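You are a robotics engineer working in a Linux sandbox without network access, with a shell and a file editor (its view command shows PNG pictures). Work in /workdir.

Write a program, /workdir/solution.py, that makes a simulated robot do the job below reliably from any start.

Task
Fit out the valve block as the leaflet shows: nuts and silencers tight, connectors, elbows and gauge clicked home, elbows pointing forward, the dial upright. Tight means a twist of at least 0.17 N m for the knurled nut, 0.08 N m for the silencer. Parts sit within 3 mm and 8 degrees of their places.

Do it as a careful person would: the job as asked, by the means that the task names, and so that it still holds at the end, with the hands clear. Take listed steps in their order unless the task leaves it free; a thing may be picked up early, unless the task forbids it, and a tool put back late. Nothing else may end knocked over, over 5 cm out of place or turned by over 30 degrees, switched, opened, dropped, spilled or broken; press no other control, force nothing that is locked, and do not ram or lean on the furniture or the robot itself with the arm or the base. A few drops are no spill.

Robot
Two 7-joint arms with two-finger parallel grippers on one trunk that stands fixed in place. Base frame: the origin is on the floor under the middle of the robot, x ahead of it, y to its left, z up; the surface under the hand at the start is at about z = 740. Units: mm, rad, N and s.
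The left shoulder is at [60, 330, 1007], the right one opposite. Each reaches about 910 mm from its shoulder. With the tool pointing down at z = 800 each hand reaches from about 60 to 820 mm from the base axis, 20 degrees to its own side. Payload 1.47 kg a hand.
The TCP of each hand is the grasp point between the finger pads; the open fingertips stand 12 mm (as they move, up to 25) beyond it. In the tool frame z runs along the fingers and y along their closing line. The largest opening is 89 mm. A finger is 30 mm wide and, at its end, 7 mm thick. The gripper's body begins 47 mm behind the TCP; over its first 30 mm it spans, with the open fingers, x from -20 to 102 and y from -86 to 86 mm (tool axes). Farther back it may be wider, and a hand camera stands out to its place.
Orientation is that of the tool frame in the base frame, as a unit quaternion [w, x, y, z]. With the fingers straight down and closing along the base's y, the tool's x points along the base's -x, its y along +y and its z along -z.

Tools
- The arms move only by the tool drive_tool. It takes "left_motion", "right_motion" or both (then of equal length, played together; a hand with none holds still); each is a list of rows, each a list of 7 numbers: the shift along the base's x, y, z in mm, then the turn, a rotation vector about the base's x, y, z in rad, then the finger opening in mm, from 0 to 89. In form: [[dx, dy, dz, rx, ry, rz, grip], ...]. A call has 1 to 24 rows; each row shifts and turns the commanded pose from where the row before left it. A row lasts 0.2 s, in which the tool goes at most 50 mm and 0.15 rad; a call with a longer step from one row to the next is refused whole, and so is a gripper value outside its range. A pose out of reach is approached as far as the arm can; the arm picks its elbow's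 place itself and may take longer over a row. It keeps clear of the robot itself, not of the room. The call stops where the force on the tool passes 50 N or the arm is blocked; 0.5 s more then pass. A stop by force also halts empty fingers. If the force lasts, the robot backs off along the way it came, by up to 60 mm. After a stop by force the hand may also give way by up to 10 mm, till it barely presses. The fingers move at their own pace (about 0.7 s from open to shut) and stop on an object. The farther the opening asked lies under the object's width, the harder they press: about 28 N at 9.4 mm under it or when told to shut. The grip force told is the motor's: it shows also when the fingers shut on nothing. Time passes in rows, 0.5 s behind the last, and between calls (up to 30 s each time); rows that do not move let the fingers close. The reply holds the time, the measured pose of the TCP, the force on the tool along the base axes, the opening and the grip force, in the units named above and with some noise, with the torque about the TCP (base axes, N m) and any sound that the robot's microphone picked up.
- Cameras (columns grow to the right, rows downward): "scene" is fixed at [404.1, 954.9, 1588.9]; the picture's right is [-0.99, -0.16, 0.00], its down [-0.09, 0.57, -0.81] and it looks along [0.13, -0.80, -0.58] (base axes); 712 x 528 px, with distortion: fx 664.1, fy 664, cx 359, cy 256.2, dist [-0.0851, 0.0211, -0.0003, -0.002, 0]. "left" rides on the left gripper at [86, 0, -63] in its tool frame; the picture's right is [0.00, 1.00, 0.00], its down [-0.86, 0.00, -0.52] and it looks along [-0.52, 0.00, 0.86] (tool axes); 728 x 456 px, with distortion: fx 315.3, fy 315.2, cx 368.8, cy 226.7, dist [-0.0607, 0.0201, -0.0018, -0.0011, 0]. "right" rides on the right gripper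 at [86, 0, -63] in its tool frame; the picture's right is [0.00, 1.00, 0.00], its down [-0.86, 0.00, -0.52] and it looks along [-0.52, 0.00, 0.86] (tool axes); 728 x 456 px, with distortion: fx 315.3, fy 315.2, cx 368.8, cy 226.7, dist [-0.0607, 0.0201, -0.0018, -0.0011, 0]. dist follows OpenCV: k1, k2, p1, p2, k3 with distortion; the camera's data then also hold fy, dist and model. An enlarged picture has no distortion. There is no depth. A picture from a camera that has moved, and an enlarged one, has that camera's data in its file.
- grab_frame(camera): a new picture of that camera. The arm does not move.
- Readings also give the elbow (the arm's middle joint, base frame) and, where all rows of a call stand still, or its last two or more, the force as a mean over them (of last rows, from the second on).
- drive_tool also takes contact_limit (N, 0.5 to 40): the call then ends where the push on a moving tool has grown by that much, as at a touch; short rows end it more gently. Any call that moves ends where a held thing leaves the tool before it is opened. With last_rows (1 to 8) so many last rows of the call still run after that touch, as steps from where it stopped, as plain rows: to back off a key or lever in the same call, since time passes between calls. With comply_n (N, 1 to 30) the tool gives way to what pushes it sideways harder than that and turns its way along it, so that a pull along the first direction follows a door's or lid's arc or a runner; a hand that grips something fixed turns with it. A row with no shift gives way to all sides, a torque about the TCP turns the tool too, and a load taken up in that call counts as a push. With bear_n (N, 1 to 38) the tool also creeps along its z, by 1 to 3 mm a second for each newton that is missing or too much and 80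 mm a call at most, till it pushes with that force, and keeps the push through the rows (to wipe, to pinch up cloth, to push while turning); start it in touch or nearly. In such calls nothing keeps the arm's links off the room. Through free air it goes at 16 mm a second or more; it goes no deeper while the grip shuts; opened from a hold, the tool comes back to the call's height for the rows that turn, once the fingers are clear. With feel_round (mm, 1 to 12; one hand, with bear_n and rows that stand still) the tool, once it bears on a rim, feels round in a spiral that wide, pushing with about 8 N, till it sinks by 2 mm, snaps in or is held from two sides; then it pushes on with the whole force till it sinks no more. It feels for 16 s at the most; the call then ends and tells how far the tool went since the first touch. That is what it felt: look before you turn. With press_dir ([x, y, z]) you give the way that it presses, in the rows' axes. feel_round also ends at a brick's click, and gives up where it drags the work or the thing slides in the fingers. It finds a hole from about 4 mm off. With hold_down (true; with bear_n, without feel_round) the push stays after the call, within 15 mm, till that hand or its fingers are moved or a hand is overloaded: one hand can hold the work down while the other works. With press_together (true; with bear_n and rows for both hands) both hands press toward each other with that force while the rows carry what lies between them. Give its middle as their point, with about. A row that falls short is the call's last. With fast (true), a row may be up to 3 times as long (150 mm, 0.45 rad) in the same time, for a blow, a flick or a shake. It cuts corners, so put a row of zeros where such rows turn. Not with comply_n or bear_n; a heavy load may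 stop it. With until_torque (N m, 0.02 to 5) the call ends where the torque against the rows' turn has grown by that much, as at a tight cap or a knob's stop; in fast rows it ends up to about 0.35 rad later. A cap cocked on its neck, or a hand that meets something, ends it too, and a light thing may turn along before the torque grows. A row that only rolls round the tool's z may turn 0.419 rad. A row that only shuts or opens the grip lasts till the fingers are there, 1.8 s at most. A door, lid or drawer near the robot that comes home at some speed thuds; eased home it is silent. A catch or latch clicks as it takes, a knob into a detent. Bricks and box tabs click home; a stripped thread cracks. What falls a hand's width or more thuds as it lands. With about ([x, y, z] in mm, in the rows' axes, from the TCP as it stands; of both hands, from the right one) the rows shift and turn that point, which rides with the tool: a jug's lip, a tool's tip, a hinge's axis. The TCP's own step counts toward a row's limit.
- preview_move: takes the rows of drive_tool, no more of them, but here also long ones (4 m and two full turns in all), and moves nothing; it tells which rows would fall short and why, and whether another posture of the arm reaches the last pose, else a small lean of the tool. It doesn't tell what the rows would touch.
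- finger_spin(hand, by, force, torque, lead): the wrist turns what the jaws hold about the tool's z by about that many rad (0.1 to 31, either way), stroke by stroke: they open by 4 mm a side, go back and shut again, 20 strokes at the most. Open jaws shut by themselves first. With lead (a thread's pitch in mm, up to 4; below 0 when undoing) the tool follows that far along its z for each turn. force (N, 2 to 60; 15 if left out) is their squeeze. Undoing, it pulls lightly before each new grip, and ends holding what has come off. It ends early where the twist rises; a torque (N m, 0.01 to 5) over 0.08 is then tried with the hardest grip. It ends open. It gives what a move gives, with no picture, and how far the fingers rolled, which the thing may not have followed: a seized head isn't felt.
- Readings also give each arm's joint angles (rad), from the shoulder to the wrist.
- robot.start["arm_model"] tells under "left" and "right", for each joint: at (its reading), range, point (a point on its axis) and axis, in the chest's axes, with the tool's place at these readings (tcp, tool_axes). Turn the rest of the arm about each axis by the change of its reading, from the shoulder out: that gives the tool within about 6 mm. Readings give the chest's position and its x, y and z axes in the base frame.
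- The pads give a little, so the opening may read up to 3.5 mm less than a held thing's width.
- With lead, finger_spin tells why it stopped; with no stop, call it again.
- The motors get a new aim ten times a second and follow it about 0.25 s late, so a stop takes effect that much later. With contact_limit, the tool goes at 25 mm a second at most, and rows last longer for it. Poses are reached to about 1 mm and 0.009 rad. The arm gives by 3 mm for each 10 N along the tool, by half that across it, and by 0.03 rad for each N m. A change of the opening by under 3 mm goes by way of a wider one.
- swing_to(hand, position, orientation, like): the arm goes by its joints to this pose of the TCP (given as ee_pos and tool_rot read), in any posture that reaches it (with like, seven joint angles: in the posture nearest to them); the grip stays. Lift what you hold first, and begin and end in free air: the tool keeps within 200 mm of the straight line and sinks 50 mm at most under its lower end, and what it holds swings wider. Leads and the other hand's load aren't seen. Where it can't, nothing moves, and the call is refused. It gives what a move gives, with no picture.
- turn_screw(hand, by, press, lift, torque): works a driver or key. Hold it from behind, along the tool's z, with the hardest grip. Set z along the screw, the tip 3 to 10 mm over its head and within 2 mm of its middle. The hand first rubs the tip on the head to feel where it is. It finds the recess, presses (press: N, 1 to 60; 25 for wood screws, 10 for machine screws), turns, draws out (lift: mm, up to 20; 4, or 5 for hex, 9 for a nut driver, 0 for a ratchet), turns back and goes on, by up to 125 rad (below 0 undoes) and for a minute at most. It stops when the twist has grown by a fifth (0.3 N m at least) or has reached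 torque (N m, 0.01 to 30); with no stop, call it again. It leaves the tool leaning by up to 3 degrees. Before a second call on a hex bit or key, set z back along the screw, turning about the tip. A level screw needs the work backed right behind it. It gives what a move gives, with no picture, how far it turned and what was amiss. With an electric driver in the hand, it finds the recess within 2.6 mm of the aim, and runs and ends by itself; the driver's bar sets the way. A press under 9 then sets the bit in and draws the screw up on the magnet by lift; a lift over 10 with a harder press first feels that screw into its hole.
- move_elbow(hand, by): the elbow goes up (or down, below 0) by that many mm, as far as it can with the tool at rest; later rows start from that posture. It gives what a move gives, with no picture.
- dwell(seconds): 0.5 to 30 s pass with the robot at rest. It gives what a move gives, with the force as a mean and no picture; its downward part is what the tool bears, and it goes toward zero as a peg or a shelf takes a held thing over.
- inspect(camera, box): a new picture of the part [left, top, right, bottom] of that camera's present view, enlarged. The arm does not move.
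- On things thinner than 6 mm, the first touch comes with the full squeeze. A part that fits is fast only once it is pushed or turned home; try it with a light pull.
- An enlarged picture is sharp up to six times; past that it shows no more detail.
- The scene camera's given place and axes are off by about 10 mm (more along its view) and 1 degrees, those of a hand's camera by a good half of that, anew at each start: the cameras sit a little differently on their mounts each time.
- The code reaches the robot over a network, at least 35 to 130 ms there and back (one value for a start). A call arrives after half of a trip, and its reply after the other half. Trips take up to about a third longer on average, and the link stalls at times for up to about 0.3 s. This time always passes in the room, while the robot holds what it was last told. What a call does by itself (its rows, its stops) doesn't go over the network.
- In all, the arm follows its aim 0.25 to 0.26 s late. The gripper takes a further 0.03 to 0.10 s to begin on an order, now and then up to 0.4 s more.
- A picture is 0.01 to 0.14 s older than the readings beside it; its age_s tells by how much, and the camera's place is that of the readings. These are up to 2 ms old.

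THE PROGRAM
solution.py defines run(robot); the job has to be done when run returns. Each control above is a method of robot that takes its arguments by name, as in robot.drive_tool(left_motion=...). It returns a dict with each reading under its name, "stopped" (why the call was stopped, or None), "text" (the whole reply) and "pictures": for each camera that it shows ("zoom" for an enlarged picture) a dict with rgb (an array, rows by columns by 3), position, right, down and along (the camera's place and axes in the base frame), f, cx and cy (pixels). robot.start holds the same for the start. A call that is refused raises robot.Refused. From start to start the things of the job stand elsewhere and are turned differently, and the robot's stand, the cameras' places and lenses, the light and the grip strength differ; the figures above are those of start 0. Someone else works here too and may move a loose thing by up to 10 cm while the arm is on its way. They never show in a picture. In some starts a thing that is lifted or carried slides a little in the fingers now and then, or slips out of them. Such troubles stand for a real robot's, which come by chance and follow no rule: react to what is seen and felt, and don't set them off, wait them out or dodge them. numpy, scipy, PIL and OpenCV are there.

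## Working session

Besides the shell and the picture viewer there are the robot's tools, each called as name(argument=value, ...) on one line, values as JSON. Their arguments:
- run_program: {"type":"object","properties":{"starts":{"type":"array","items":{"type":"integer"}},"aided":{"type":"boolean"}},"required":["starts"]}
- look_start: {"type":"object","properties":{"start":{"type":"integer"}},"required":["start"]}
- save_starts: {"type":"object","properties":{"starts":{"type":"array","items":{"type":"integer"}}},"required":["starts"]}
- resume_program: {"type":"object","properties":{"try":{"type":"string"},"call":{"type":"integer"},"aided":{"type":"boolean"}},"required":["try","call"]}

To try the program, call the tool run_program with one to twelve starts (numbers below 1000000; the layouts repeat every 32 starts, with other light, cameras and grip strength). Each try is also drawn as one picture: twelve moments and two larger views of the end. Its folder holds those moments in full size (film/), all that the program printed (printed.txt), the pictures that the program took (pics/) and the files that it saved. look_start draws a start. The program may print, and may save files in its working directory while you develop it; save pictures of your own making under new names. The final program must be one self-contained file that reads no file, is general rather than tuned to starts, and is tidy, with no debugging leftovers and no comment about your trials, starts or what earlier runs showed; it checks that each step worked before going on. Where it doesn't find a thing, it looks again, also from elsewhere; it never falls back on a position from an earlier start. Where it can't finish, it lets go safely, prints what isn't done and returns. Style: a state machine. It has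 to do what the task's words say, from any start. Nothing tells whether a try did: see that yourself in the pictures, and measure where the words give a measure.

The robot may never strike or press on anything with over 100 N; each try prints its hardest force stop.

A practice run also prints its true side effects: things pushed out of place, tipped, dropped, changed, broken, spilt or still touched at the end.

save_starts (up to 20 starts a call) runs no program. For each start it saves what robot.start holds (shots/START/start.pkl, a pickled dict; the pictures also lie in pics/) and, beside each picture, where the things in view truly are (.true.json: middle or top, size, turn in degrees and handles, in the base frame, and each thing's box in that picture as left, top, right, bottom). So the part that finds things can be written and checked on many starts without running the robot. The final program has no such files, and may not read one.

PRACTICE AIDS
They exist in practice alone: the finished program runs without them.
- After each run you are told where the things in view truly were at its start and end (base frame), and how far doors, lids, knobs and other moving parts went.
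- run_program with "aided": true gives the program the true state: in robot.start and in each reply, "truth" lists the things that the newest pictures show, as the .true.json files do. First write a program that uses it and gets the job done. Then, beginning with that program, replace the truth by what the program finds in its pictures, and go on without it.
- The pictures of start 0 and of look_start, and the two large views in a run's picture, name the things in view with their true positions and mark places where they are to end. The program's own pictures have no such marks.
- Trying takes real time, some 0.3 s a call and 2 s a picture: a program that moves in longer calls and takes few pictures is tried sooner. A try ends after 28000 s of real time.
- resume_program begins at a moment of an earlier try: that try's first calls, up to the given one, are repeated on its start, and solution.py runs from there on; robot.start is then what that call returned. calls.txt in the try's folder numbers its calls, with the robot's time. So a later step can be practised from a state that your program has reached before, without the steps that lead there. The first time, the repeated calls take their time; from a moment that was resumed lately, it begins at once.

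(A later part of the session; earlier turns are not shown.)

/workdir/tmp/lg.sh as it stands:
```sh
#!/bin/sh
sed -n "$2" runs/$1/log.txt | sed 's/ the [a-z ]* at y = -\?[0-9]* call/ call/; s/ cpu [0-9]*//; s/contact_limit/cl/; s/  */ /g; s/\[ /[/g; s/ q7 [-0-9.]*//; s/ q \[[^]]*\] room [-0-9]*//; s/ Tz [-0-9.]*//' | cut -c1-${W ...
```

```bash
cd /workdir; W=190 tmp/lg.sh 026_start42 '715,900p'
```

```text
 part [20. -350.71 -22.7 ] tilt 0 True 0.66 0.96 move right ground 24.50 (6.0, 6.0) lean [15. 15.] tool [4.91 -2.83 29.16] goal [-149.97 22.02 -10. ]
# approach call 444
 445 drive r t1261 [54.2 -309.6 145.7] F [0.2 0. 0.2] w 36.90 
 446 swing r t1262 [23.7 -346.5 79.3] F [-0.9 -0.4 -0.6] w 36.90 
 447 swing r t1264 [23.6 -346. 15.6] F [-0.2 -0.9 -0.3] w 36.90 
 pic 448 r eye [87. -271. 60.] at [20. -351. -23.]
 fit nut 1 1.00 0.56 [0.25 -0.53 -0.16] [0.01 -0. 0.04]
 449 swing r t1264 [23.4 -346.3 16. ] F [-0.8 -0.5 -0.2] w 36.90 
# grasp call 449
 450 drive r {'cl': 5} t1266 [23.9 -346.2 -0.8] F [1.1 1.2 0.1] w 36.90 
 451 drive r t1267 [23.7 -346.3 -1. ] F [0.4 0.1 0.4] w 24.60 
# carry call 451
 452 drive r {'cl': 15} t1268 [23.5 -346.3 6.2] rel [169.84 -373.12 -12.96] F [0.3 0.8 0.6] w 24.60 
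 453 drive r t1273 [-70.8 -141.2 37.8] rel [76.82 -168.47 18.56] F [-0.4 -0.6 -0.7] w 24.60 
 454 drive r t1278 [-151.2 27.9 37.5] rel [-1.3 -0.03 18.29] F [0.8 0.4 0. ] w 24.60 
 455 swing r t1279 [-150.2 28.5 37.3] rel [-0.3 0.56 18.09] F [-0.5 0.6 -0.5] w 24.60 
# set_down call 455
 456 drive r {'cl': 3} t1281 [-150.7 27.6 19.5] rel [-0.83 -0.3 0.29] F [0.4 1.1 0.5] w 24.60 STOP row 11: 
# release call 456
 457 drive r t1282 [-150.7 27.5 19.5] F [-0.1 0.3 -0.1] w 36.40 
 458 drive r {'cl': 15} t1284 [-150.1 28.1 36.7] F [-0.2 0.7 -0.2] w 36.40 
 459 swing r t1284 [-150.2 27.9 77.4] F [0.7 -0.8 0.8] w 36.40 
# choose call 459
# examine call 459
 460 drive r t1286 [-150. 28.2 77.7] F [-0.2 0.1 0.1] w 88.50 
 461 swing r t1287 [-149.9 28.7 88.8] F [-0.6 0.1 0.3] w 88.50 
 pic 462 r eye [-132. 110. 157.] at [-151. 22. -2.]
 fit nut 1 0.93 0.54 [0.55 -0.87 -0.02] [-0. 0. -0.84]
 part [-150.26 20.81 -2.44] tilt 0 True 0.86 0.93 move right fit 24.50 (6.0, 6.0) lean [0. 0.] tool [0. 0. 27.9] goal [28. -81. 34.]
# approach call 462
 463 drive r t1288 [-149.6 28.4 88.8] F [0.5 -0.4 -0.2] w 36.80 
 464 swing r t1289 [-150.7 20.5 73.4] F [-0.1 0.3 0.2] w 36.80 
 465 swing r t1290 [-149.8 20.7 34.7] F [0.5 -0.6 -0.7] w 36.80 
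 pic 466 r eye [-122. 100. 103.] at [-150. 21. -2.]
 fit nut 1 0.92 0.56 [-0.55 0.77 -0.21] [0. 0. 0.33]
 467 swing r t1291 [-150.8 21.6 34.8] F [-0.4 -0.2 -0.1] w 36.80 
# grasp call 467
 468 drive r {'cl': 5} t1292 [-152. 22. 18.3] F [-0.4 0.5 0.2] w 36.80 
 469 drive r t1293 [-152.2 22.2 18.4] F [0.2 -0.1 -0.5] w 24.70 
# carry call 469
 470 drive r {'cl': 15} t1294 [-151.9 22.1 24.9] rel [-179.99 103.05 -37.44] F [0.5 0.2 -0.3] w 24.70 
 471 drive r t1298 [-83.4 -1.5 35. ] rel [-111.55 79.37 -27.37] F [0.3 -0.4 1.1] w 0.00 STOP row 16: the held thing left the tool; the commanded pose is now the measured one 
!! the nut at y = -81: the right arm was stopped in row 16 (right hand): the held thing left the tool; the commanded pose is now the measured one
# recover call 471
 472 drive r t1299 [-84.6 -0.5 34.7] rel [-112.77 80.43 -27.66] F [0.1 -0.1 0.2] w 0.00 
 473 drive r {'cl': 10} t1301 [-85.7 0.3 60. ] F [0.1 -1. -0.4] w 0.00 
 474 swing r t1302 [-85.4 0.4 64.9] F [0.2 0.5 0.5] w 0.00 
# search call 474
 475 drive r t1303 [-85.5 0.4 64.9] F [0.1 0.9 0.6] w 88.80 
 476 swing r t1306 [-124.4 5.7 211.9] F [0.8 0. 0. ] w 88.80 
 pic 477 r eye [-89. -5. 313.] at [-85. -1. -30.]
 fit nut 1 0.84 0.67 [0.62 -0.76 -0.03] [0.01 0. 4.18]
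 fit nut 1 0.97 0.47 [0.05 0.01 -0.17] [2.05 0.63 1.56]
 fit nut 1 0.98 0.53 [0.91 0.59 -0.57] [5.26 0.87 -4.6 ]
 fit nut 1 0.89 0.39 [-0.11 -1.45 -0.4 ] [-8.89 -1.14 0.37]
 fit red elbow 1 0.85 0.66 [0.59 0.79 -0.05] [-0. -0. 2.17]
# choose call 477
# examine call 477
 478 swing r t1308 [-79.2 9.3 77.9] F [0.1 0.6 0. ] w 88.80 
 pic 479 r eye [-17. -47. 145.] at [-85. 13. -13.]
 480 swing r t1311 [-90.2 7.6 77.4] F [-0.5 -0.4 -0.1] w 88.80 
 pic 481 r eye [-146. -54. 145.] at [-85. 13. -13.]
 fit nut 2 0.81 0.58 [0.57 1.2 -5.16] [-1.67 0.67 1.02]
 fit nut 2 0.72 0.58 [-0.58 -0.16 -0.71] [0.01 0. 4.54]
 fit nut 2 0.85 0.57 [-0.05 0.11 -0.49] [-0.04 0.56 -0.21]
 fit nut 2 0.85 0.57 [-0.07 0.07 -0.45] [0.73 -0.72 0.67]
 fit nut 2 0.76 0.57 [0.18 0.11 -1.01] [-1.61 0.66 -6.6 ]
 part [-84.87 14.75 -18.91] tilt 91 False 0.55 0.85 move right push 0 (0, 0) lean [29. 29.] tool [2.19 27.54 29.39] goal [-85.72 42. -18.83]
# approach call 481
 482 drive r t1326 [-90.1 7.6 77.4] F [0.1 -0.5 -0.2] w 0.00 
 483 swing r t1329 [-96.3 -9.4 72.7] F [0.6 1.3 0.4] w 0.00 
 484 swing r t1330 [-96. -9.2 21.1] F [-0.5 0.6 -0.3] w 0.00 
 pic 485 r eye [-56. -14. 121.] at [-85. 15. -19.]
 fit nut 1 0.84 0.42 [-0.93 -0.05 0.07] [0.23 0.01 0.44]
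 486 swing r t1331 [-97.4 -9.3 21.3] F [-0.4 0. 0.5] w 0.00 
# slide call 486
 487 drive r {'cl': 5} t1332 [-97.1 -9.4 5.1] F [0.3 0.2 -1.2] w 0.00 
 488 drive r {'cl': 8} t1334 [-97.2 10. 4.8] F [-0.2 0.3 1.1] w 0.00 
 489 drive r t1334 [-97.2 8.1 4.7] F [0. -0.2 0. ] w 0.00 
 490 drive r {'cl': 15} t1336 [-97.4 8.2 17.2] F [-0.5 0.9 0.6] w 0.00 
 491 swing r t1337 [-97.6 8.3 70.1] F [-0.1 -0.3 -0.3] w 0.00 
# choose call 491
# examine call 491
 492 drive r t1338 [-97.2 7.9 70.5] F [0.2 0.4 0.5] w 88.70 
 493 swing r t1340 [-79.4 33.5 71.9] F [0.2 -0.5 0.3] w 88.70 
 pic 494 r eye [2. 15. 140.] at [-86. 34. -19.]
 495 swing r t1343 [-86.9 27.3 72.2] F [-0.7 -0.1 0. ] w 88.70 
 pic 496 r eye [-105. -54. 140.] at [-86. 34. -19.]
 fit nut 2 0.97 0.54 [0.16 -0.1 -0.08] [0. 0. 1.95]
 part [-87.1 34.01 -22.79] tilt 0 True 0.70 0.97 move right fit 24.50 (6.0, 6.0) lean [0. 0.] tool [0. 0. 27.9] goal [28. -81. 34.]
# approach call 496
 497 drive r t1344 [-86.9 27.3 72.2] F [-0.2 0.2 -0.5] w 36.90 
 498 swing r t1348 [-86.8 33.9 66.3] F [-0.1 0.4 0.2] w 36.90 
 499 swing r t1349 [-87. 34.3 32. ] F [0.6 0. 0.1] w 36.90 
 pic 500 r eye [-36. 100. 100.] at [-87. 34. -23.]
 fit nut 1 1.00 0.55 [-0.6 -0.18 -0.08] [0. 0. 0.61]
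 501 swing r t1350 [-87.3 34.2 30.9] F [-0.1 -0.2 -1. ] w 36.90 
 502 swing r t1351 [-87.3 34.2 31.1] F [0. -0.3 0.5] w 36.90 
 503 swing r t1352 [-87.9 33.5 30.9] F [0.3 -0.4 -0.8] w 36.90 
# grasp call 503
 504 drive r {'cl': 5} t1354 [-88.7 34.6 -3.2] F [-0.1 0. -0.3] w 36.90 
 505 drive r t1354 [-88.8 34.5 -3.3] F [0.4 0.3 0.5] w 24.70 
# carry call 505
 506 drive r {'cl': 15} t1355 [-88.6 34.1 4.3] rel [-116.55 115.24 -56.56] F [-0.4 -0.3 -1.8] w 24.70 
 507 drive r t1360 [27.3 -81.1 86.8] rel [-0.62 -0.01 25.9 ] F [-0.6 -0.1 -1.3] w 24.70 
 508 swing r t1361 [28.2 -80.9 87.4] rel [0.28 0.18 26.49] F [0.6 0.1 0.5] w 24.70 
# aim call 508
 pic 509 r eye [90. -25. 156.] at [28. -81. 50.]
 fit nut hand 0.95 0.38 [-0.15 0.11 0.02] [0.01 -0.16 -0.04]
 fit nut hand 0.95 0.37 [-0.66 0.08 -1.98] [0.01 -0.63 -0.04]
 fit nut hand 0.35 0.38 [-0.38 0.17 -0.3 ] [0. -0.93 -0. ]
 fit nut hand 0.56 0.40 [0.25 0.11 0.03] [0. -4.62 -0.01]
 fit nut hand 0.46 0.40 [-0.29 0.02 -0.37] [0. 0.55 -0.01]
 fit fixture 1 0.97 0.21 [0.85 -0.21 0.93] [-0.02 0.07 0.06]
# lower call 509
 510 swing r t1362 [28.6 -80.8 75.8] rel [-0.23 0.31 13.95] F [-0.2 -0.3 -0.7] w 24.70 
 511 swing r t1363 [28.7 -80.9 75.7] rel [-0.13 0.21 13.85] F [0.8 0.1 -0.2] w 24.70 
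 512 drive r {'cl': 4} t1365 [29.1 -81. 71.8] rel [0.26 0.11 9.95] F [0.5 0.1 0.3] w 24.70 STOP row 5: 
# screw call 512
 513 drive r {'bear_n': 5} t1369 [29.7 -82. 71.9] rel [1.01 -0.75 10.05] F [0.8 -0.1 3.2] w 24.70 
# tighten call 513
 514 drive r t1370 [29.1 -81. 68.3] F [0.4 0.1 -0.3] w 36.50 
 515 swing r t1371 [28.8 -81.4 72.6] F [0.1 0.2 0.8] w 36.50 
 516 swing r t1375 [28.8 -81.2 72.5] F [0.6 -0.1 0. ] w 36.50 
 517 swing r t1376 [29.1 -81.7 71.7] F [0.3 0.9 0.5] w 36.50 
 518 finge r {'by': 12, 'torque': 0.25} t1378 [29.1 -81.6 71.6] F [-0.3 0.9 0.2] w 0.00 STOP the jaws are shut, and hold nothing | fingers rolled: 0.0 / strokes: 0
!! the nut at y = -81: the part does not get tight
# recover call 518
 519 drive r {'cl': 15} t1379 [28.5 -81.1 90.9] F [-0.2 -0.3 0.3] w 0.00 
 520 swing r t1380 [28.3 -81. 95.6] F [0.3 0. -0.3] w 0.00 
# choose call 520
# examine call 520
 521 drive r t1382 [28.4 -81. 95.6] F [-0.2 0.2 -0.3] w 88.70 
 522 swing r t1384 [34.2 -76.2 143.4] F [0.1 -0.2 -0.3] w 88.70 
 pic 523 r eye [91. -14. 211.] at [30. -82. 52.]
 524 swing r t1386 [34.8 -86. 143.1] F [0.8 0.2 0.4] w 88.70 
 pic 525 r eye [97. -142. 211.] at [30. -82. 52.]
!! the nut at y = -81: the part is not where it was
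# search call 525
 526 swing r t1390 [-10.3 -76.3 211.7] F [0.3 -0.5 -0.3] w 88.70 
 pic 527 r eye [26. -87. 313.] at [30. -82. -30.]
 fit nut 1 0.90 0.54 [0.38 -0.53 -0.04] [0. -0. -0.19]
# choose call 527
# examine call 527
 528 swing r t1394 [130.5 -114.6 68.2] F [0.5 -0.5 0.3] w 88.70 
 pic 529 r eye [74. -176. 136.] at [135. -109. -23.]
 fit nut 1 0.61 0.54 [-1.01 -0.54 -0.12] [0. 0. 1.77]
 fit nut 1 0.66 0.59 [-1.1 -1.09 -0.12] [-0. 0. 1.34]
 fit nut 1 0.78 0.43 [0.21 -0.02 -2.52] [-1.01 0.88 -4.74]
 fit nut 1 0.79 0.49 [0.69 0.77 -2.8 ] [-0.48 0.77 0.32]
 fit nut 1 0.72 0.46 [0.04 0.08 -0.51] [-1.12 1.47 1.31]
 fit nut 1 0.66 0.58 [0.36 1.52 -3. ] [10.69 4.4 0.33]
 part [134.77 -109.72 -24.42] tilt 180 True 0.69 0.66 move right push 0 (0, 0) lean [14. 14.] tool [-14.25 -21.71 -16.72] goal [95.88 -70.87 -17.12]
# approach call 529
 530 drive r t1407 [129.9 -113.8 68.1] F [0.3 -0.3 -0.1] w 0.00 
 531 swing r t1410 [152.7 -128.1 68. ] F [-0.5 0.6 -0.4] w 0.00 
 532 swing r t1411 [153.9 -128. 15.8] F [1.1 0.1 0. ] w 0.00 
 pic 533 r eye [195. -177. 102.] at [135. -110. -24.]
 fit nut 1 0.00 0.00 [0. 0. 0.] [0. 0. 0.]
 534 swing r t1413 [152.9 -128.6 15. ] F [0.3 0. -0.5] w 0.00 
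 535 swing r t1414 [152.7 -128.5 14.6] F [0. -0.2 0.4] w 0.00 
 536 swing r t1414 [153.7 -127.6 14.4] F [0. 0.5 -0.6] w 0.00 
 537 swing r t1415 [153.3 -128.3 14.6] F [0.5 0.5 -0.8] w 0.00 
# slide call 537
 538 drive r {'cl': 5} t1417 [153.3 -128. -0.7] F [0. -0.2 -0.2] w 0.00 
 539 drive r {'cl': 8} t1420 [113.2 -88.3 -0.9] F [0.6 -0.1 -0.9] w 0.00 
 540 drive r t1421 [114.6 -90.5 -0.8] F [0.1 -0.6 0.3] w 0.00 
 541 drive r {'cl': 15} t1422 [115.2 -90.3 15.3] F [0.2 -0.4 -0.1] w 0.00 
 542 swing r t1424 [115.1 -89.9 67.6] F [-0.4 1.2 -0.5] w 0.00 
# choose call 542
# examine call 542
 543 drive r t1426 [115. -90.1 68.7] F [0.1 -0.9 -0.6] w 88.80 
 544 swing r t1427 [100.3 -74.4 66.8] F [1.2 -0.9 -0.1] w 88.80 
 pic 545 r eye [162. -130. 135.] at [95. -70. -24.]
 fit nut 1 0.67 0.54 [0.59 -0.62 -0.11] [-0. -0. -0.99]
 fit nut 1 0.78 0.47 [-0.06 0.06 -0.06] [-0. -0. -1.06]
 part [97.52 -72.51 -24.36] tilt 180 True 0.76 0.78 move right push 0 (0, 0) lean [0. 0.] tool [26.46 -16.12 -13.76] goal [83.42 -58.36 -17.06]
# approach call 545
 546 drive r t1439 [100.3 -74.5 66.6] F [0.9 1.2 -0.3] w 0.20 
 547 swing r t1440 [119.2 -94.4 64.9] F [-0.4 0.7 -0.4] w 0.20 
 548 swing r t1441 [120.9 -93.9 17. ] F [-0.4 0.3 1. ] w 0.20 
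 pic 549 r eye [175. -157. 83.] at [98. -73. -24.]
 fit nut 1 0.00 0.00 [0. 0. 0.] [0. 0. 0.]
 550 swing r t1442 [119.6 -94.5 14. ] F [0.5 -0.3 -0.3] w 0.20 
# slide call 550
 551 drive r {'cl': 5} t1443 [120. -93.8 -3.6] F [-0.2 -1. 0.1] w 0.20 
```

```bash
cd /workdir; W=170 tmp/lg.sh 026_start42 '900,1330p' | grep -v "^ fit\|swing" | head -230
```

```text
 551 drive r {'cl': 5} t1443 [120. -93.8 -3.6] F [-0.2 -1. 0.1] w 0.20 
 552 drive r {'cl': 8} t1445 [105.3 -80.3 -3.2] F [-0.1 0.9 -0.2] w 0.20 
 553 drive r t1446 [106.8 -82.3 -3.3] F [0. 0.3 -0.5] w 0.20 
 554 drive r {'cl': 15} t1447 [107.2 -81.8 12.8] F [0.5 -0.2 0.2] w 0.20 
# choose call 555
# examine call 555
 556 drive r t1451 [107.3 -81.5 65.5] F [0. 0. 0.3] w 88.90 
 pic 558 r eye [172. -77. 134.] at [83. -58. -24.]
 part [87.24 -61.74 -23.86] tilt 177 False 0.58 0.72 move right push 0 (0, 0) lean [0. 0.] tool [-18.99 20.86 -14.2 ] goal [86.96 -81.48 -16.57]
# approach call 558
 559 drive r t1466 [90.1 -59.4 67.1] F [0.3 -0.2 0.1] w 0.10 
 pic 562 r eye [171. -38. 80.] at [87. -62. -24.]
# slide call 563
 564 drive r {'cl': 5} t1472 [85.9 -32.2 -4.4] F [0.6 0.2 0.9] w 0.10 
 565 drive r {'cl': 8} t1473 [86.6 -53.6 -3.5] F [-0.2 0.3 -0.2] w 0.10 
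 566 drive r t1474 [86.9 -51.4 -3.9] F [0.5 -0.6 0.5] w 0.10 
 567 drive r {'cl': 15} t1475 [86.7 -51.3 5.4] F [-0.6 0.1 -0.6] w 0.10 
# choose call 568
# examine call 568
 569 drive r t1478 [87.2 -51.4 70.3] F [0.4 -0.2 0. ] w 89.00 
 pic 571 r eye [173. -54. 134.] at [87. -82. -24.]
 pic 573 r eye [115. -168. 134.] at [87. -82. -24.]
 part [86.58 -75.41 -25.24] tilt 180 True 0.69 0.70 move right push 0 (0, 0) lean [0. 0.] tool [16.09 24.16 -13.76] goal [81.42 -56.05 -17.94]
# approach call 573
 574 drive r t1497 [89.4 -88.7 66.2] F [0.2 0.2 -0.4] w 0.00 
 pic 577 r eye [176. -87. 92.] at [87. -75. -25.]
# slide call 578
 579 drive r {'cl': 5} t1504 [93.6 -103.4 -4.6] F [-0.7 0.6 1.3] w 0.00 
 580 drive r {'cl': 8} t1506 [88.7 -84.5 -4. ] F [0.8 0.6 -1.4] w 0.00 
 581 drive r t1507 [89.9 -86.5 -4.3] F [0.3 -0.2 -0.1] w 0.00 
 582 drive r {'cl': 15} t1508 [89.6 -86.3 1.9] F [0.4 0.3 -0.4] w 0.00 
# choose call 583
# examine call 583
 584 drive r t1510 [89.4 -86.2 66.8] F [0.3 -0.2 -0.6] w 88.80 
 pic 586 r eye [167. -28. 134.] at [81. -56. -25.]
 part [84.47 -62.55 -22.86] tilt 0 True 0.55 0.68 move right fit 24.50 (6.0, 6.0) lean [0. 0.] tool [0. 0. 27.9] goal [28. -81. 34.]
# approach call 586
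 587 drive r t1514 [88.4 -53.5 66.1] F [0.2 0.6 -0.4] w 36.70 
 pic 590 r eye [168. -57. 83.] at [84. -63. -23.]
# grasp call 591
 592 drive r {'cl': 5} t1520 [85.4 -63.1 -2.7] F [0. -0.2 0.4] w 36.70 
 593 drive r t1521 [85.3 -63.1 -2.8] F [0.6 0.5 -0.2] w 23.70 
# carry call 593
 594 drive r {'cl': 15} t1522 [84.2 -63.7 3.8] rel [56.01 17.17 -57.8 ] F [0.3 0.1 -0.3] w 23.70 
 595 drive r t1526 [28.2 -82.2 87.6] rel [-0.07 -1.22 26.03] F [-0.4 0. -1.2] w 23.70 
# aim call 596
 pic 597 r eye [110. -64. 156.] at [28. -81. 50.]
# lower call 597
 602 drive r {'cl': 4} t1532 [29.8 -81.2 61.3] rel [0.01 -0.53 -2.56] F [0.4 -0.4 -0.1] w 23.70 
# screw call 602
 603 drive r {'bear_n': 5} t1536 [27.1 -84.1 61.2] rel [-0.45 -1.51 -2.66] F [-2.6 -1. 4.8] w 23.70 
# tighten call 603
 604 drive r t1538 [26.9 -84.1 61.2] F [0.4 0.4 0.2] w 37.30 
 608 finge r {'by': 12, 'torque': 0.25} t1584 [27.4 -82.1 64.6] F [0.3 -0.1 0.8] w 37.80 | fingers rolled: 12.008 / strokes: 5
 611 finge r {'by': 12, 'torque': 0.25} t1628 [28.3 -81.4 65.8] F [0.3 -0.4 0.2] w 37.00 | fingers rolled: 12.008 / strokes: 5
 615 finge r {'by': 12, 'torque': 0.25} t1674 [27.5 -81.3 64.4] F [0.4 0.1 0.7] w 36.80 | fingers rolled: 12.008 / strokes: 5
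 618 finge r {'by': 12, 'torque': 0.25} t1717 [28.7 -81.7 65.3] F [-0.4 0. 0.1] w 36.80 | fingers rolled: 12.008 / strokes: 5
 621 finge r {'by': 12, 'torque': 0.25} t1761 [27.7 -81.9 64.3] F [0. 0.5 -0.5] w 36.80 | fingers rolled: 12.008 / strokes: 5
 627 finge r {'by': 12, 'torque': 0.25} t1808 [27.9 -82. 64.8] F [0.3 0.1 0.1] w 36.80 | fingers rolled: 12.008 / strokes: 5
 630 finge r {'by': 12, 'torque': 0.25} t1852 [27.5 -82.2 65.4] F [0.3 0.2 0.5] w 36.80 | fingers rolled: 12.008 / strokes: 5
!! the nut at y = -81: the part does not get tight
# recover call 630
 631 drive r {'cl': 15} t1853 [27.3 -81.7 75.7] F [0.5 -0.2 0.3] w 36.80 
# choose call 632
# examine call 632
 633 drive r t1856 [27.3 -81.7 81. ] F [0.4 0.6 0.4] w 88.80 
 pic 635 r eye [96. -143. 198.] at [28. -83. 39.]
 pic 637 r eye [89. -16. 198.] at [28. -83. 39.]
 part [27.68 -82.39 37.39] tilt 0 False 0.40 0.86 move right fit 24.50 (6.0, 6.0) lean [0. 0.] tool [0. 0. 29.9] goal [28. -81. 34.]
# approach call 637
 638 drive r t1863 [32.3 -77.3 130.5] F [0.2 -0.2 -0.4] w 36.90 
 pic 641 r eye [-16. -12. 143.] at [28. -82. 37.]
# grasp call 642
 643 drive r {'cl': 5} t1868 [28.5 -82.9 60.8] F [0.3 0. -0.8] w 36.90 
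 644 drive r t1869 [28.5 -82.9 60.8] F [-0.2 0.1 -0.4] w 24.70 
# reseat call 644
# tighten call 644
 645 drive r t1870 [28.5 -82.9 60.8] F [-0.8 -0.8 0. ] w 36.70 
 649 finge r {'by': 12, 'torque': 0.25} t1913 [28.4 -81.4 64.1] F [-0.4 0. 0.5] w 37.60 | fingers rolled: 12.008 / strokes: 5
 652 finge r {'by': 12, 'torque': 0.25} t1957 [28.8 -81.7 64.9] F [0.2 0.1 0.1] w 37.60 | fingers rolled: 12.008 / strokes: 5
 655 finge r {'by': 12, 'torque': 0.25} t2002 [27.5 -82.1 64. ] F [-0.3 -0.4 -0.8] w 37.60 | fingers rolled: 12.008 / strokes: 5
 658 finge r {'by': 12, 'torque': 0.25} t2045 [27.4 -81.6 64.3] F [0.2 -0.7 0.2] w 37.00 | fingers rolled: 12.008 / strokes: 5
 661 finge r {'by': 12, 'torque': 0.25} t2088 [28. -82.1 64.6] F [-0.2 -0.1 0.7] w 37.00 | fingers rolled: 12.008 / strokes: 5
 664 finge r {'by': 12, 'torque': 0.25} t2132 [28.3 -82.2 65.4] F [-0.4 0.1 -0.7] w 37.10 | fingers rolled: 12.008 / strokes: 5
 670 finge r {'by': 12, 'torque': 0.25} t2179 [28.2 -81.8 64.4] F [-0.1 0.1 0.2] w 36.80 | fingers rolled: 12.008 / strokes: 5
!! the nut at y = -81: the part does not get tight
# recover call 670
 671 drive r {'cl': 15} t2180 [28.2 -81.6 74.7] F [0.6 0.1 0. ] w 37.10 
# choose call 672
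# examine call 672
 673 drive r t2182 [27.7 -81.7 79.4] F [0.2 0. -0.6] w 88.60 
 pic 675 r eye [57. -169. 197.] at [28. -83. 38.]
 pic 677 r eye [115. -55. 196.] at [28. -83. 38.]
 part [28.65 -82.19 37.91] tilt 1 False 0.39 0.84 move right fit 24.50 (6.0, 6.0) lean [1. 0.] tool [0. 0. 29.9] goal [28. -81. 34.]
# approach call 677
 678 drive r t2191 [34.8 -80.3 128.6] F [-0.4 -0.3 -0.4] w 37.00 
 pic 681 r eye [101. -43. 144.] at [29. -82. 38.]
# grasp call 682
 683 drive r {'cl': 5} t2195 [28.9 -83. 60.5] F [0.6 0.5 0.4] w 37.00 
 684 drive r t2196 [28.5 -82.2 60.5] F [0.3 0.4 0.6] w 23.80 
# reseat call 684
# tighten call 684
 685 drive r t2197 [29. -82.9 60.5] F [0.5 0.7 -0.1] w 37.40 
 689 finge r {'by': 12, 'torque': 0.25} t2240 [28.2 -81.4 63.7] F [0.2 0.4 0.1] w 37.60 | fingers rolled: 12.008 / strokes: 5
 692 finge r {'by': 12, 'torque': 0.25} t2285 [28.1 -82.6 64.9] F [-0.1 -0.4 -0.7] w 37.60 | fingers rolled: 12.008 / strokes: 5
 695 finge r {'by': 12, 'torque': 0.25} t2330 [28.5 -81.9 63.8] F [0.2 -1. 0.6] w 37.60 | fingers rolled: 12.008 / strokes: 5
 699 finge r {'by': 12, 'torque': 0.25} t2374 [28.6 -81.2 64.2] F [-0.5 -0.5 0.6] w 37.30 | fingers rolled: 12.008 / strokes: 5
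 702 finge r {'by': 12, 'torque': 0.25} t2418 [28.7 -82. 64.5] F [0. -0.2 0.2] w 37.30 | fingers rolled: 12.008 / strokes: 5
 706 finge r {'by': 12, 'torque': 0.25} t2464 [27.5 -80.8 64.2] F [-0.3 -0.9 0.8] w 36.70 | fingers rolled: 12.008 / strokes: 5
 709 finge r {'by': 12, 'torque': 0.25} t2508 [28.4 -81.8 64.5] F [0.7 0.7 0.6] w 36.70 | fingers rolled: 12.008 / strokes: 5
!! the nut at y = -81: the part does not get tight
# recover call 709
 710 drive r {'cl': 15} t2509 [28.7 -82.1 74.1] F [-0.4 0.2 -0.4] w 36.70 
# choose call 711
# examine call 711
 712 drive r t2512 [28.6 -82.5 78.7] F [0.6 -0.2 0.1] w 88.60 
 pic 714 r eye [58. -168. 197.] at [29. -82. 38.]
 pic 716 r eye [115. -54. 196.] at [29. -82. 38.]
 part [28.55 -81.16 38.25] tilt 1 False 0.33 0.85 move right fit 24.50 (6.0, 6.0) lean [1. 0.] tool [0. 0. 29.9] goal [28. -81. 34.]
# approach call 716
 717 drive r t2520 [35.7 -79.5 128.7] F [0.1 -0.7 0.4] w 36.90 
 pic 720 r eye [104. -47. 144.] at [29. -81. 38.]
# grasp call 721
 722 drive r {'cl': 5} t2524 [28.9 -81.5 61.7] F [-0.7 0.1 -0.1] w 36.90 
 723 drive r t2525 [28.8 -81.6 61.6] F [-0.1 0.1 0.6] w 24.50 
# reseat call 723
# tighten call 723
 724 drive r t2526 [28.8 -81.6 61.6] F [-0.4 1.3 -0.5] w 36.60 
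 728 finge r {'by': 12, 'torque': 0.25} t2570 [28.5 -81.9 64.8] F [0.2 -0.8 -0.4] w 37.90 | fingers rolled: 12.008 / strokes: 5
 731 finge r {'by': 12, 'torque': 0.25} t2614 [28.4 -81.7 64.1] F [-1.5 0.3 -0.2] w 37.50 | fingers rolled: 12.008 / strokes: 5
 734 finge r {'by': 12, 'torque': 0.25} t2658 [28.9 -82. 64.5] F [0.3 0.4 -0.4] w 37.50 | fingers rolled: 12.008 / strokes: 5
 740 finge r {'by': 12, 'torque': 0.25} t2705 [27.3 -81.1 64.3] F [-0.6 0.1 -1. ] w 37.50 | fingers rolled: 12.008 / strokes: 5
 743 finge r {'by': 12, 'torque': 0.25} t2749 [27.3 -80.7 64.7] F [-0.1 0.1 0.5] w 37.50 | fingers rolled: 12.008 / strokes: 5
 746 finge r {'by': 12, 'torque': 0.25} t2793 [27.9 -81.4 65. ] F [-0.6 0.5 0.6] w 38.00 | fingers rolled: 12.008 / strokes: 5
 749 finge r {'by': 12, 'torque': 0.25} t2838 [27.6 -81.5 64.4] F [0.1 0.4 0. ] w 37.50 | fingers rolled: 12.008 / strokes: 5
!! the nut at y = -81: the part does not get tight
# recover call 749
 750 drive r {'cl': 15} t2839 [27.5 -80.7 76.3] F [-0.3 0.3 0.7] w 37.50 
# choose call 751
# examine call 751
 752 drive r t2842 [27.4 -80.7 81.5] F [-0.1 0.5 -0.3] w 88.70 
 pic 754 r eye [11. -170. 198.] at [29. -81. 38.]
 pic 756 r eye [118. -101. 197.] at [29. -81. 38.]
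 part [27.34 -81.5 37.17] tilt 1 False 0.34 0.86 move right fit 24.50 (6.0, 6.0) lean [1. 0.] tool [0. 0. 31.9] goal [28. -81. 34.]
# approach call 756
 757 drive r t2850 [35.8 -82.4 129.4] F [0. -0.5 -0.3] w 36.00 
 pic 760 r eye [109. -59. 141.] at [27. -81. 37.]
# grasp call 761
 762 drive r {'cl': 5} t2854 [27.7 -81.9 62.4] F [-0.7 -0.6 0.4] w 36.00 
 763 drive r t2855 [27.7 -82. 62.6] F [0.4 0.4 0. ] w 24.30 
# reseat call 763
# tighten call 763
 764 drive r t2856 [27.7 -82. 62.5] F [0.3 -0.4 0.2] w 36.40 
 768 finge r {'by': 12, 'torque': 0.25} t2900 [28.2 -81.5 64. ] F [0.5 0.3 -1.4] w 36.60 | fingers rolled: 12.008 / strokes: 5
 772 finge r {'by': 12, 'torque': 0.25} t2945 [28.3 -81.6 64.8] F [1.1 -1.4 -0.5] w 36.10 | fingers rolled: 12.008 / strokes: 5
 775 finge r {'by': 12, 'torque': 0.25} t2990 [28.3 -81.3 65. ] F [0.3 -0.3 -0.1] w 36.70 | fingers rolled: 12.008 / strokes: 5
 778 finge r {'by': 12, 'torque': 0.25} t3034 [27.6 -81.7 63.7] F [-0.4 0.8 -0.9] w 36.40 | fingers rolled: 12.008 / strokes: 5
 781 finge r {'by': 12, 'torque': 0.25} t3078 [28.2 -81.8 65.3] F [-0.2 -1.1 0.3] w 37.20 | fingers rolled: 12.008 / strokes: 5
 784 finge r {'by': 12, 'torque': 0.25} t3123 [28. -81.4 63.8] F [-1.3 -0.4 0.5] w 36.90 | fingers rolled: 12.008 / strokes: 5
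 787 finge r {'by': 12, 'torque': 0.25} t3167 [27.5 -81.2 64.9] F [0.7 0.1 -0.1] w 36.90 | fingers rolled: 12.008 / strokes: 5
!! the nut at y = -81: the part does not get tight
# recover call 787
 788 drive r {'cl': 15} t3168 [26.8 -81.9 75.1] F [-0.3 1.2 0.6] w 37.20 
# choose call 789
# examine call 789
 790 drive r t3170 [26.3 -82. 80.1] F [0.5 -0.1 0.1] w 88.20 
 pic 792 r eye [55. -168. 197.] at [27. -82. 37.]
 pic 794 r eye [114. -54. 197.] at [27. -82. 37.]
 part [27.36 -81.78 37.44] tilt 1 False 0.34 0.82 move right fit 24.50 (6.0, 6.0) lean [1. 0.] tool [0. 0. 29.9] goal [28. -81. 34.]
# approach call 794
 795 drive r t3178 [33.8 -79.4 128.9] F [-1.1 0.6 0. ] w 36.80 
 pic 798 r eye [-32. -24. 144.] at [27. -82. 37.]
# grasp call 801
 802 drive r {'cl': 5} t3186 [26.7 -80.8 60.5] F [-0.2 0.2 -0.8] w 36.80 
 803 drive r t3187 [26.5 -80.9 60.3] F [-0.3 0.5 0.1] w 24.40 
# reseat call 803
# tighten call 803
 804 drive r t3188 [26.5 -80.9 60.4] F [-1. -0.6 0.1] w 36.40 
 808 finge r {'by': 12, 'torque': 0.25} t3232 [28. -81.5 63.8] F [0.1 0.1 -0.2] w 37.50 | fingers rolled: 12.008 / strokes: 5
 811 finge r {'by': 12, 'torque': 0.25} t3276 [28.5 -81.4 64.4] F [-0.6 -0.3 -0.7] w 37.00 | fingers rolled: 12.008 / strokes: 5
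 814 finge r {'by': 12, 'torque': 0.25} t3321 [27.5 -81.8 64.1] F [0.1 0.3 0.5] w 37.20 | fingers rolled: 12.008 / strokes: 5
 817 finge r {'by': 12, 'torque': 0.25} t3366 [27.7 -81.6 64.7] F [0.3 -0.1 -0.8] w 36.90 | fingers rolled: 12.008 / strokes: 5
 820 finge r {'by': 12, 'torque': 0.25} t3410 [28. -82.1 64.9] F [0.2 0. 0. ] w 36.90 | fingers rolled: 12.008 / strokes: 5
 823 finge r {'by': 12, 'torque': 0.25} t3455 [27.7 -81.3 64.7] F [0.9 0.1 -0.2] w 36.90 | fingers rolled: 12.008 / strokes: 5
 826 finge r {'by': 12, 'torque': 0.25} t3499 [27. -82.4 64.4] F [-0.5 0.2 0.2] w 36.90 | fingers rolled: 12.008 / strokes: 5
!! the nut at y = -81: the part does not get tight
# recover call 826
 827 drive r {'cl': 15} t3500 [27.3 -82.7 75.3] F [-1.1 -0.2 -0.1] w 37.00 
# choose call 828
# examine call 828
 829 drive r t3502 [27. -82.6 80.3] F [0.2 -0.3 0.3] w 88.60 
 pic 831 r eye [56. -168. 197.] at [27. -82. 38.]
 pic 833 r eye [114. -54. 197.] at [27. -82. 38.]
 part [27.32 -82.47 37.19] tilt 2 False 0.31 0.79 move right fit 24.50 (6.0, 6.0) lean [2. 0.] tool [0. 0. 31.9] goal [28. -81. 34.]
# approach call 833
 834 drive r t3510 [34.1 -79.2 129. ] F [0.4 -0.6 -0.1] w 36.20 
 pic 837 r eye [107. -64. 144.] at [27. -82. 37.]
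# grasp call 838
 839 drive r {'cl': 5} t3514 [27.2 -81.9 61.7] F [0. 0.4 0.8] w 36.20 
 840 drive r t3515 [27.1 -81.8 61.7] F [0. 0.6 0.7] w 24.80 
# reseat call 840
# tighten call 840
 841 drive r t3516 [27.1 -81.8 61.7] F [-0.4 -0.2 -0.4] w 36.80 
 845 finge r {'by': 12, 'torque': 0.25} t3560 [27.7 -81.1 64.6] F [-1.1 -0.8 -0.6] w 37.80 | fingers rolled: 12.008 / strokes: 5
 848 finge r {'by': 12, 'torque': 0.25} t3604 [28.4 -81.3 64.4] F [0. 0.4 -0.3] w 37.80 | fingers rolled: 12.008 / strokes: 5
 851 finge r {'by': 12, 'torque': 0.25} t3649 [27.6 -80.7 63.8] F [-0.4 -0.7 -0.4] w 37.80 | fingers rolled: 12.008 / strokes: 5
 855 finge r {'by': 12, 'torque': 0.25} t3694 [27.7 -82.1 63.3] F [0.3 0.2 -0.1] w 37.80 | fingers rolled: 12.008 / strokes: 5
 859 finge r {'by': 12, 'torque': 0.25} t3739 [28.1 -81.3 65. ] F [-1.2 0.1 -0.3] w 37.80 | fingers rolled: 12.008 / strokes: 5
 862 finge r {'by': 12, 'torque': 0.25} t3784 [27.5 -82.3 64.8] F [-0.5 -0.6 0.1] w 37.80 | fingers rolled: 12.008 / strokes: 5
 865 finge r {'by': 12, 'torque': 0.25} t3829 [28. -81.9 64.7] F [1.2 0.8 -0.2] w 36.20 | fingers rolled: 12.008 / strokes: 5
```

```bash
cd /workdir; cat tmp/v.py; W=170 tmp/lg.sh 026_start42 '900,1000p' | sed -n '/call 583/,/call 603/p'; python3 tmp/v.py 026_start42:509,527,529,586,590,597,635,637
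```

```text
# v.py run:call ... -> montage of the pictures with the last fit(s) made in each
exec(open('/workdir/tmp/lib.py').read())
ims=[]; R={}
for a in sys.argv[1:]:
    d,cs=a.split(':'); r=R.get(d) or R.setdefault(d,Run(d))
    for c in cs.split(','):
        c=min(k for k in r.views if k>=int(c)); v=r.view(c); im=(255*(v.rgb/255.)**0.6).astype('u1'); txt=''
        fs=[f for f in r.fits if f['calls'][0]==c and f['name']!='fixture']
        for f in sorted(fs,key=lambda f:-f['support'])[:1]:
            draw(v,[(KINDS[f['name']].shape,f['pose'])],in_hand=f['in_hand'],im=im,count=120); txt=' %.2f'%f['support']
        cv2.putText(im,'%s %d%s'%(d[4:],c,txt),(30,30),0,0.8,(255,255,0),2); ims.append(im)
mont(ims,'/workdir/tmp/m.png',3 if len(ims)>4 else 2,int(os.environ.get('W',520)),label=False)
# choose call 583
# examine call 583
 584 drive r t1510 [89.4 -86.2 66.8] F [0.3 -0.2 -0.6] w 88.80 
 585 swing r t1511 [87.5 -53.6 65.7] F [0.4 -0.2 0.2] w 88.80 
 pic 586 r eye [167. -28. 134.] at [81. -56. -25.]
 fit nut 1 0.68 0.54 [0.59 1.17 -0.16] [-0. 0. 4.63]
 fit nut 1 0.72 0.59 [1.54 0.16 -0.09] [0. -0. 0.89]
 fit nut 1 0.83 0.54 [-0.98 -0.35 -2.49] [0.08 -0.32 3.3 ]
 fit nut 1 0.71 0.47 [0.18 0.02 -0.01] [0.55 -1.4 0.68]
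 fit nut 1 0.61 0.55 [-1.48 -0.19 -2.65] [2.07 2.29 -1.3 ]
 part [84.47 -62.55 -22.86] tilt 0 True 0.55 0.68 move right fit 24.50 (6.0, 6.0) lean [0. 0.] tool [0. 0. 27.9] goal [28. -81. 34.]
# approach call 586
 587 drive r t1514 [88.4 -53.5 66.1] F [0.2 0.6 -0.4] w 36.70 
 588 swing r t1515 [85. -62.5 66.1] F [-0.4 -0.2 -0.2] w 36.70 
 589 swing r t1517 [84.9 -62.5 15.1] F [0.2 -0.6 0.8] w 36.70 
 pic 590 r eye [168. -57. 83.] at [84. -63. -23.]
 fit nut 1 0.67 0.55 [0.63 -0.99 -0.24] [0. 0. 0.54]
 591 swing r t1519 [85.4 -63.2 14.2] F [0.6 -0.9 -0.7] w 36.70 
# grasp call 591
 592 drive r {'cl': 5} t1520 [85.4 -63.1 -2.7] F [0. -0.2 0.4] w 36.70 
 593 drive r t1521 [85.3 -63.1 -2.8] F [0.6 0.5 -0.2] w 23.70 
# carry call 593
 594 drive r {'cl': 15} t1522 [84.2 -63.7 3.8] rel [56.01 17.17 -57.8 ] F [0.3 0.1 -0.3] w 23.70 
 595 drive r t1526 [28.2 -82.2 87.6] rel [-0.07 -1.22 26.03] F [-0.4 0. -1.2] w 23.70 
 596 swing r t1526 [28.1 -81. 87.7] rel [-0.16 -0.02 26.13] F [0.5 -0.1 -0.1] w 23.70 
# aim call 596
 pic 597 r eye [110. -64. 156.] at [28. -81. 50.]
 fit nut hand 0.67 0.37 [0.46 0.2 0.21] [0.01 0.25 -0.01]
 fit nut hand 0.78 0.38 [-0.93 0.14 -0.36] [0. 0.87 -0.03]
 fit nut hand 0.29 0.38 [-0.08 0.18 -0.73] [0. -2.77 0.02]
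 fit nut hand 0.46 0.40 [0.16 0.18 -0.35] [0. -7.01 0.03]
 fit nut hand 0.43 0.41 [-0.01 0.14 0.26] [0.01 1.45 -0.03]
 fit fixture 1 0.97 0.28 [0.29 -0.24 0.17] [0.06 0.04 0.04]
# lower call 597
 598 swing r t1528 [30.3 -80.9 78.2] rel [0.59 -0.26 14.34] F [-0.4 -0.7 -0.7] w 23.70 
 599 swing r t1528 [30.2 -81. 78. ] rel [0.43 -0.36 14.14] F [0.7 0. -0.4] w 23.70 
 600 swing r t1529 [29.4 -79.9 77.7] rel [-0.37 0.74 13.84] F [0.2 -0.1 1. ] w 23.70 
 601 swing r t1530 [30.3 -81. 77.8] rel [0.53 -0.37 13.94] F [-1.2 -0.4 -0.6] w 23.70 
 602 drive r {'cl': 4} t1532 [29.8 -81.2 61.3] rel [0.01 -0.53 -2.56] F [0.4 -0.4 -0.1] w 23.70 
# screw call 602
 603 drive r {'bear_n': 5} t1536 [27.1 -84.1 61.2] rel [-0.45 -1.51 -2.66] F [-2.6 -1. 4.8] w 23.70 
# tighten call 603
```

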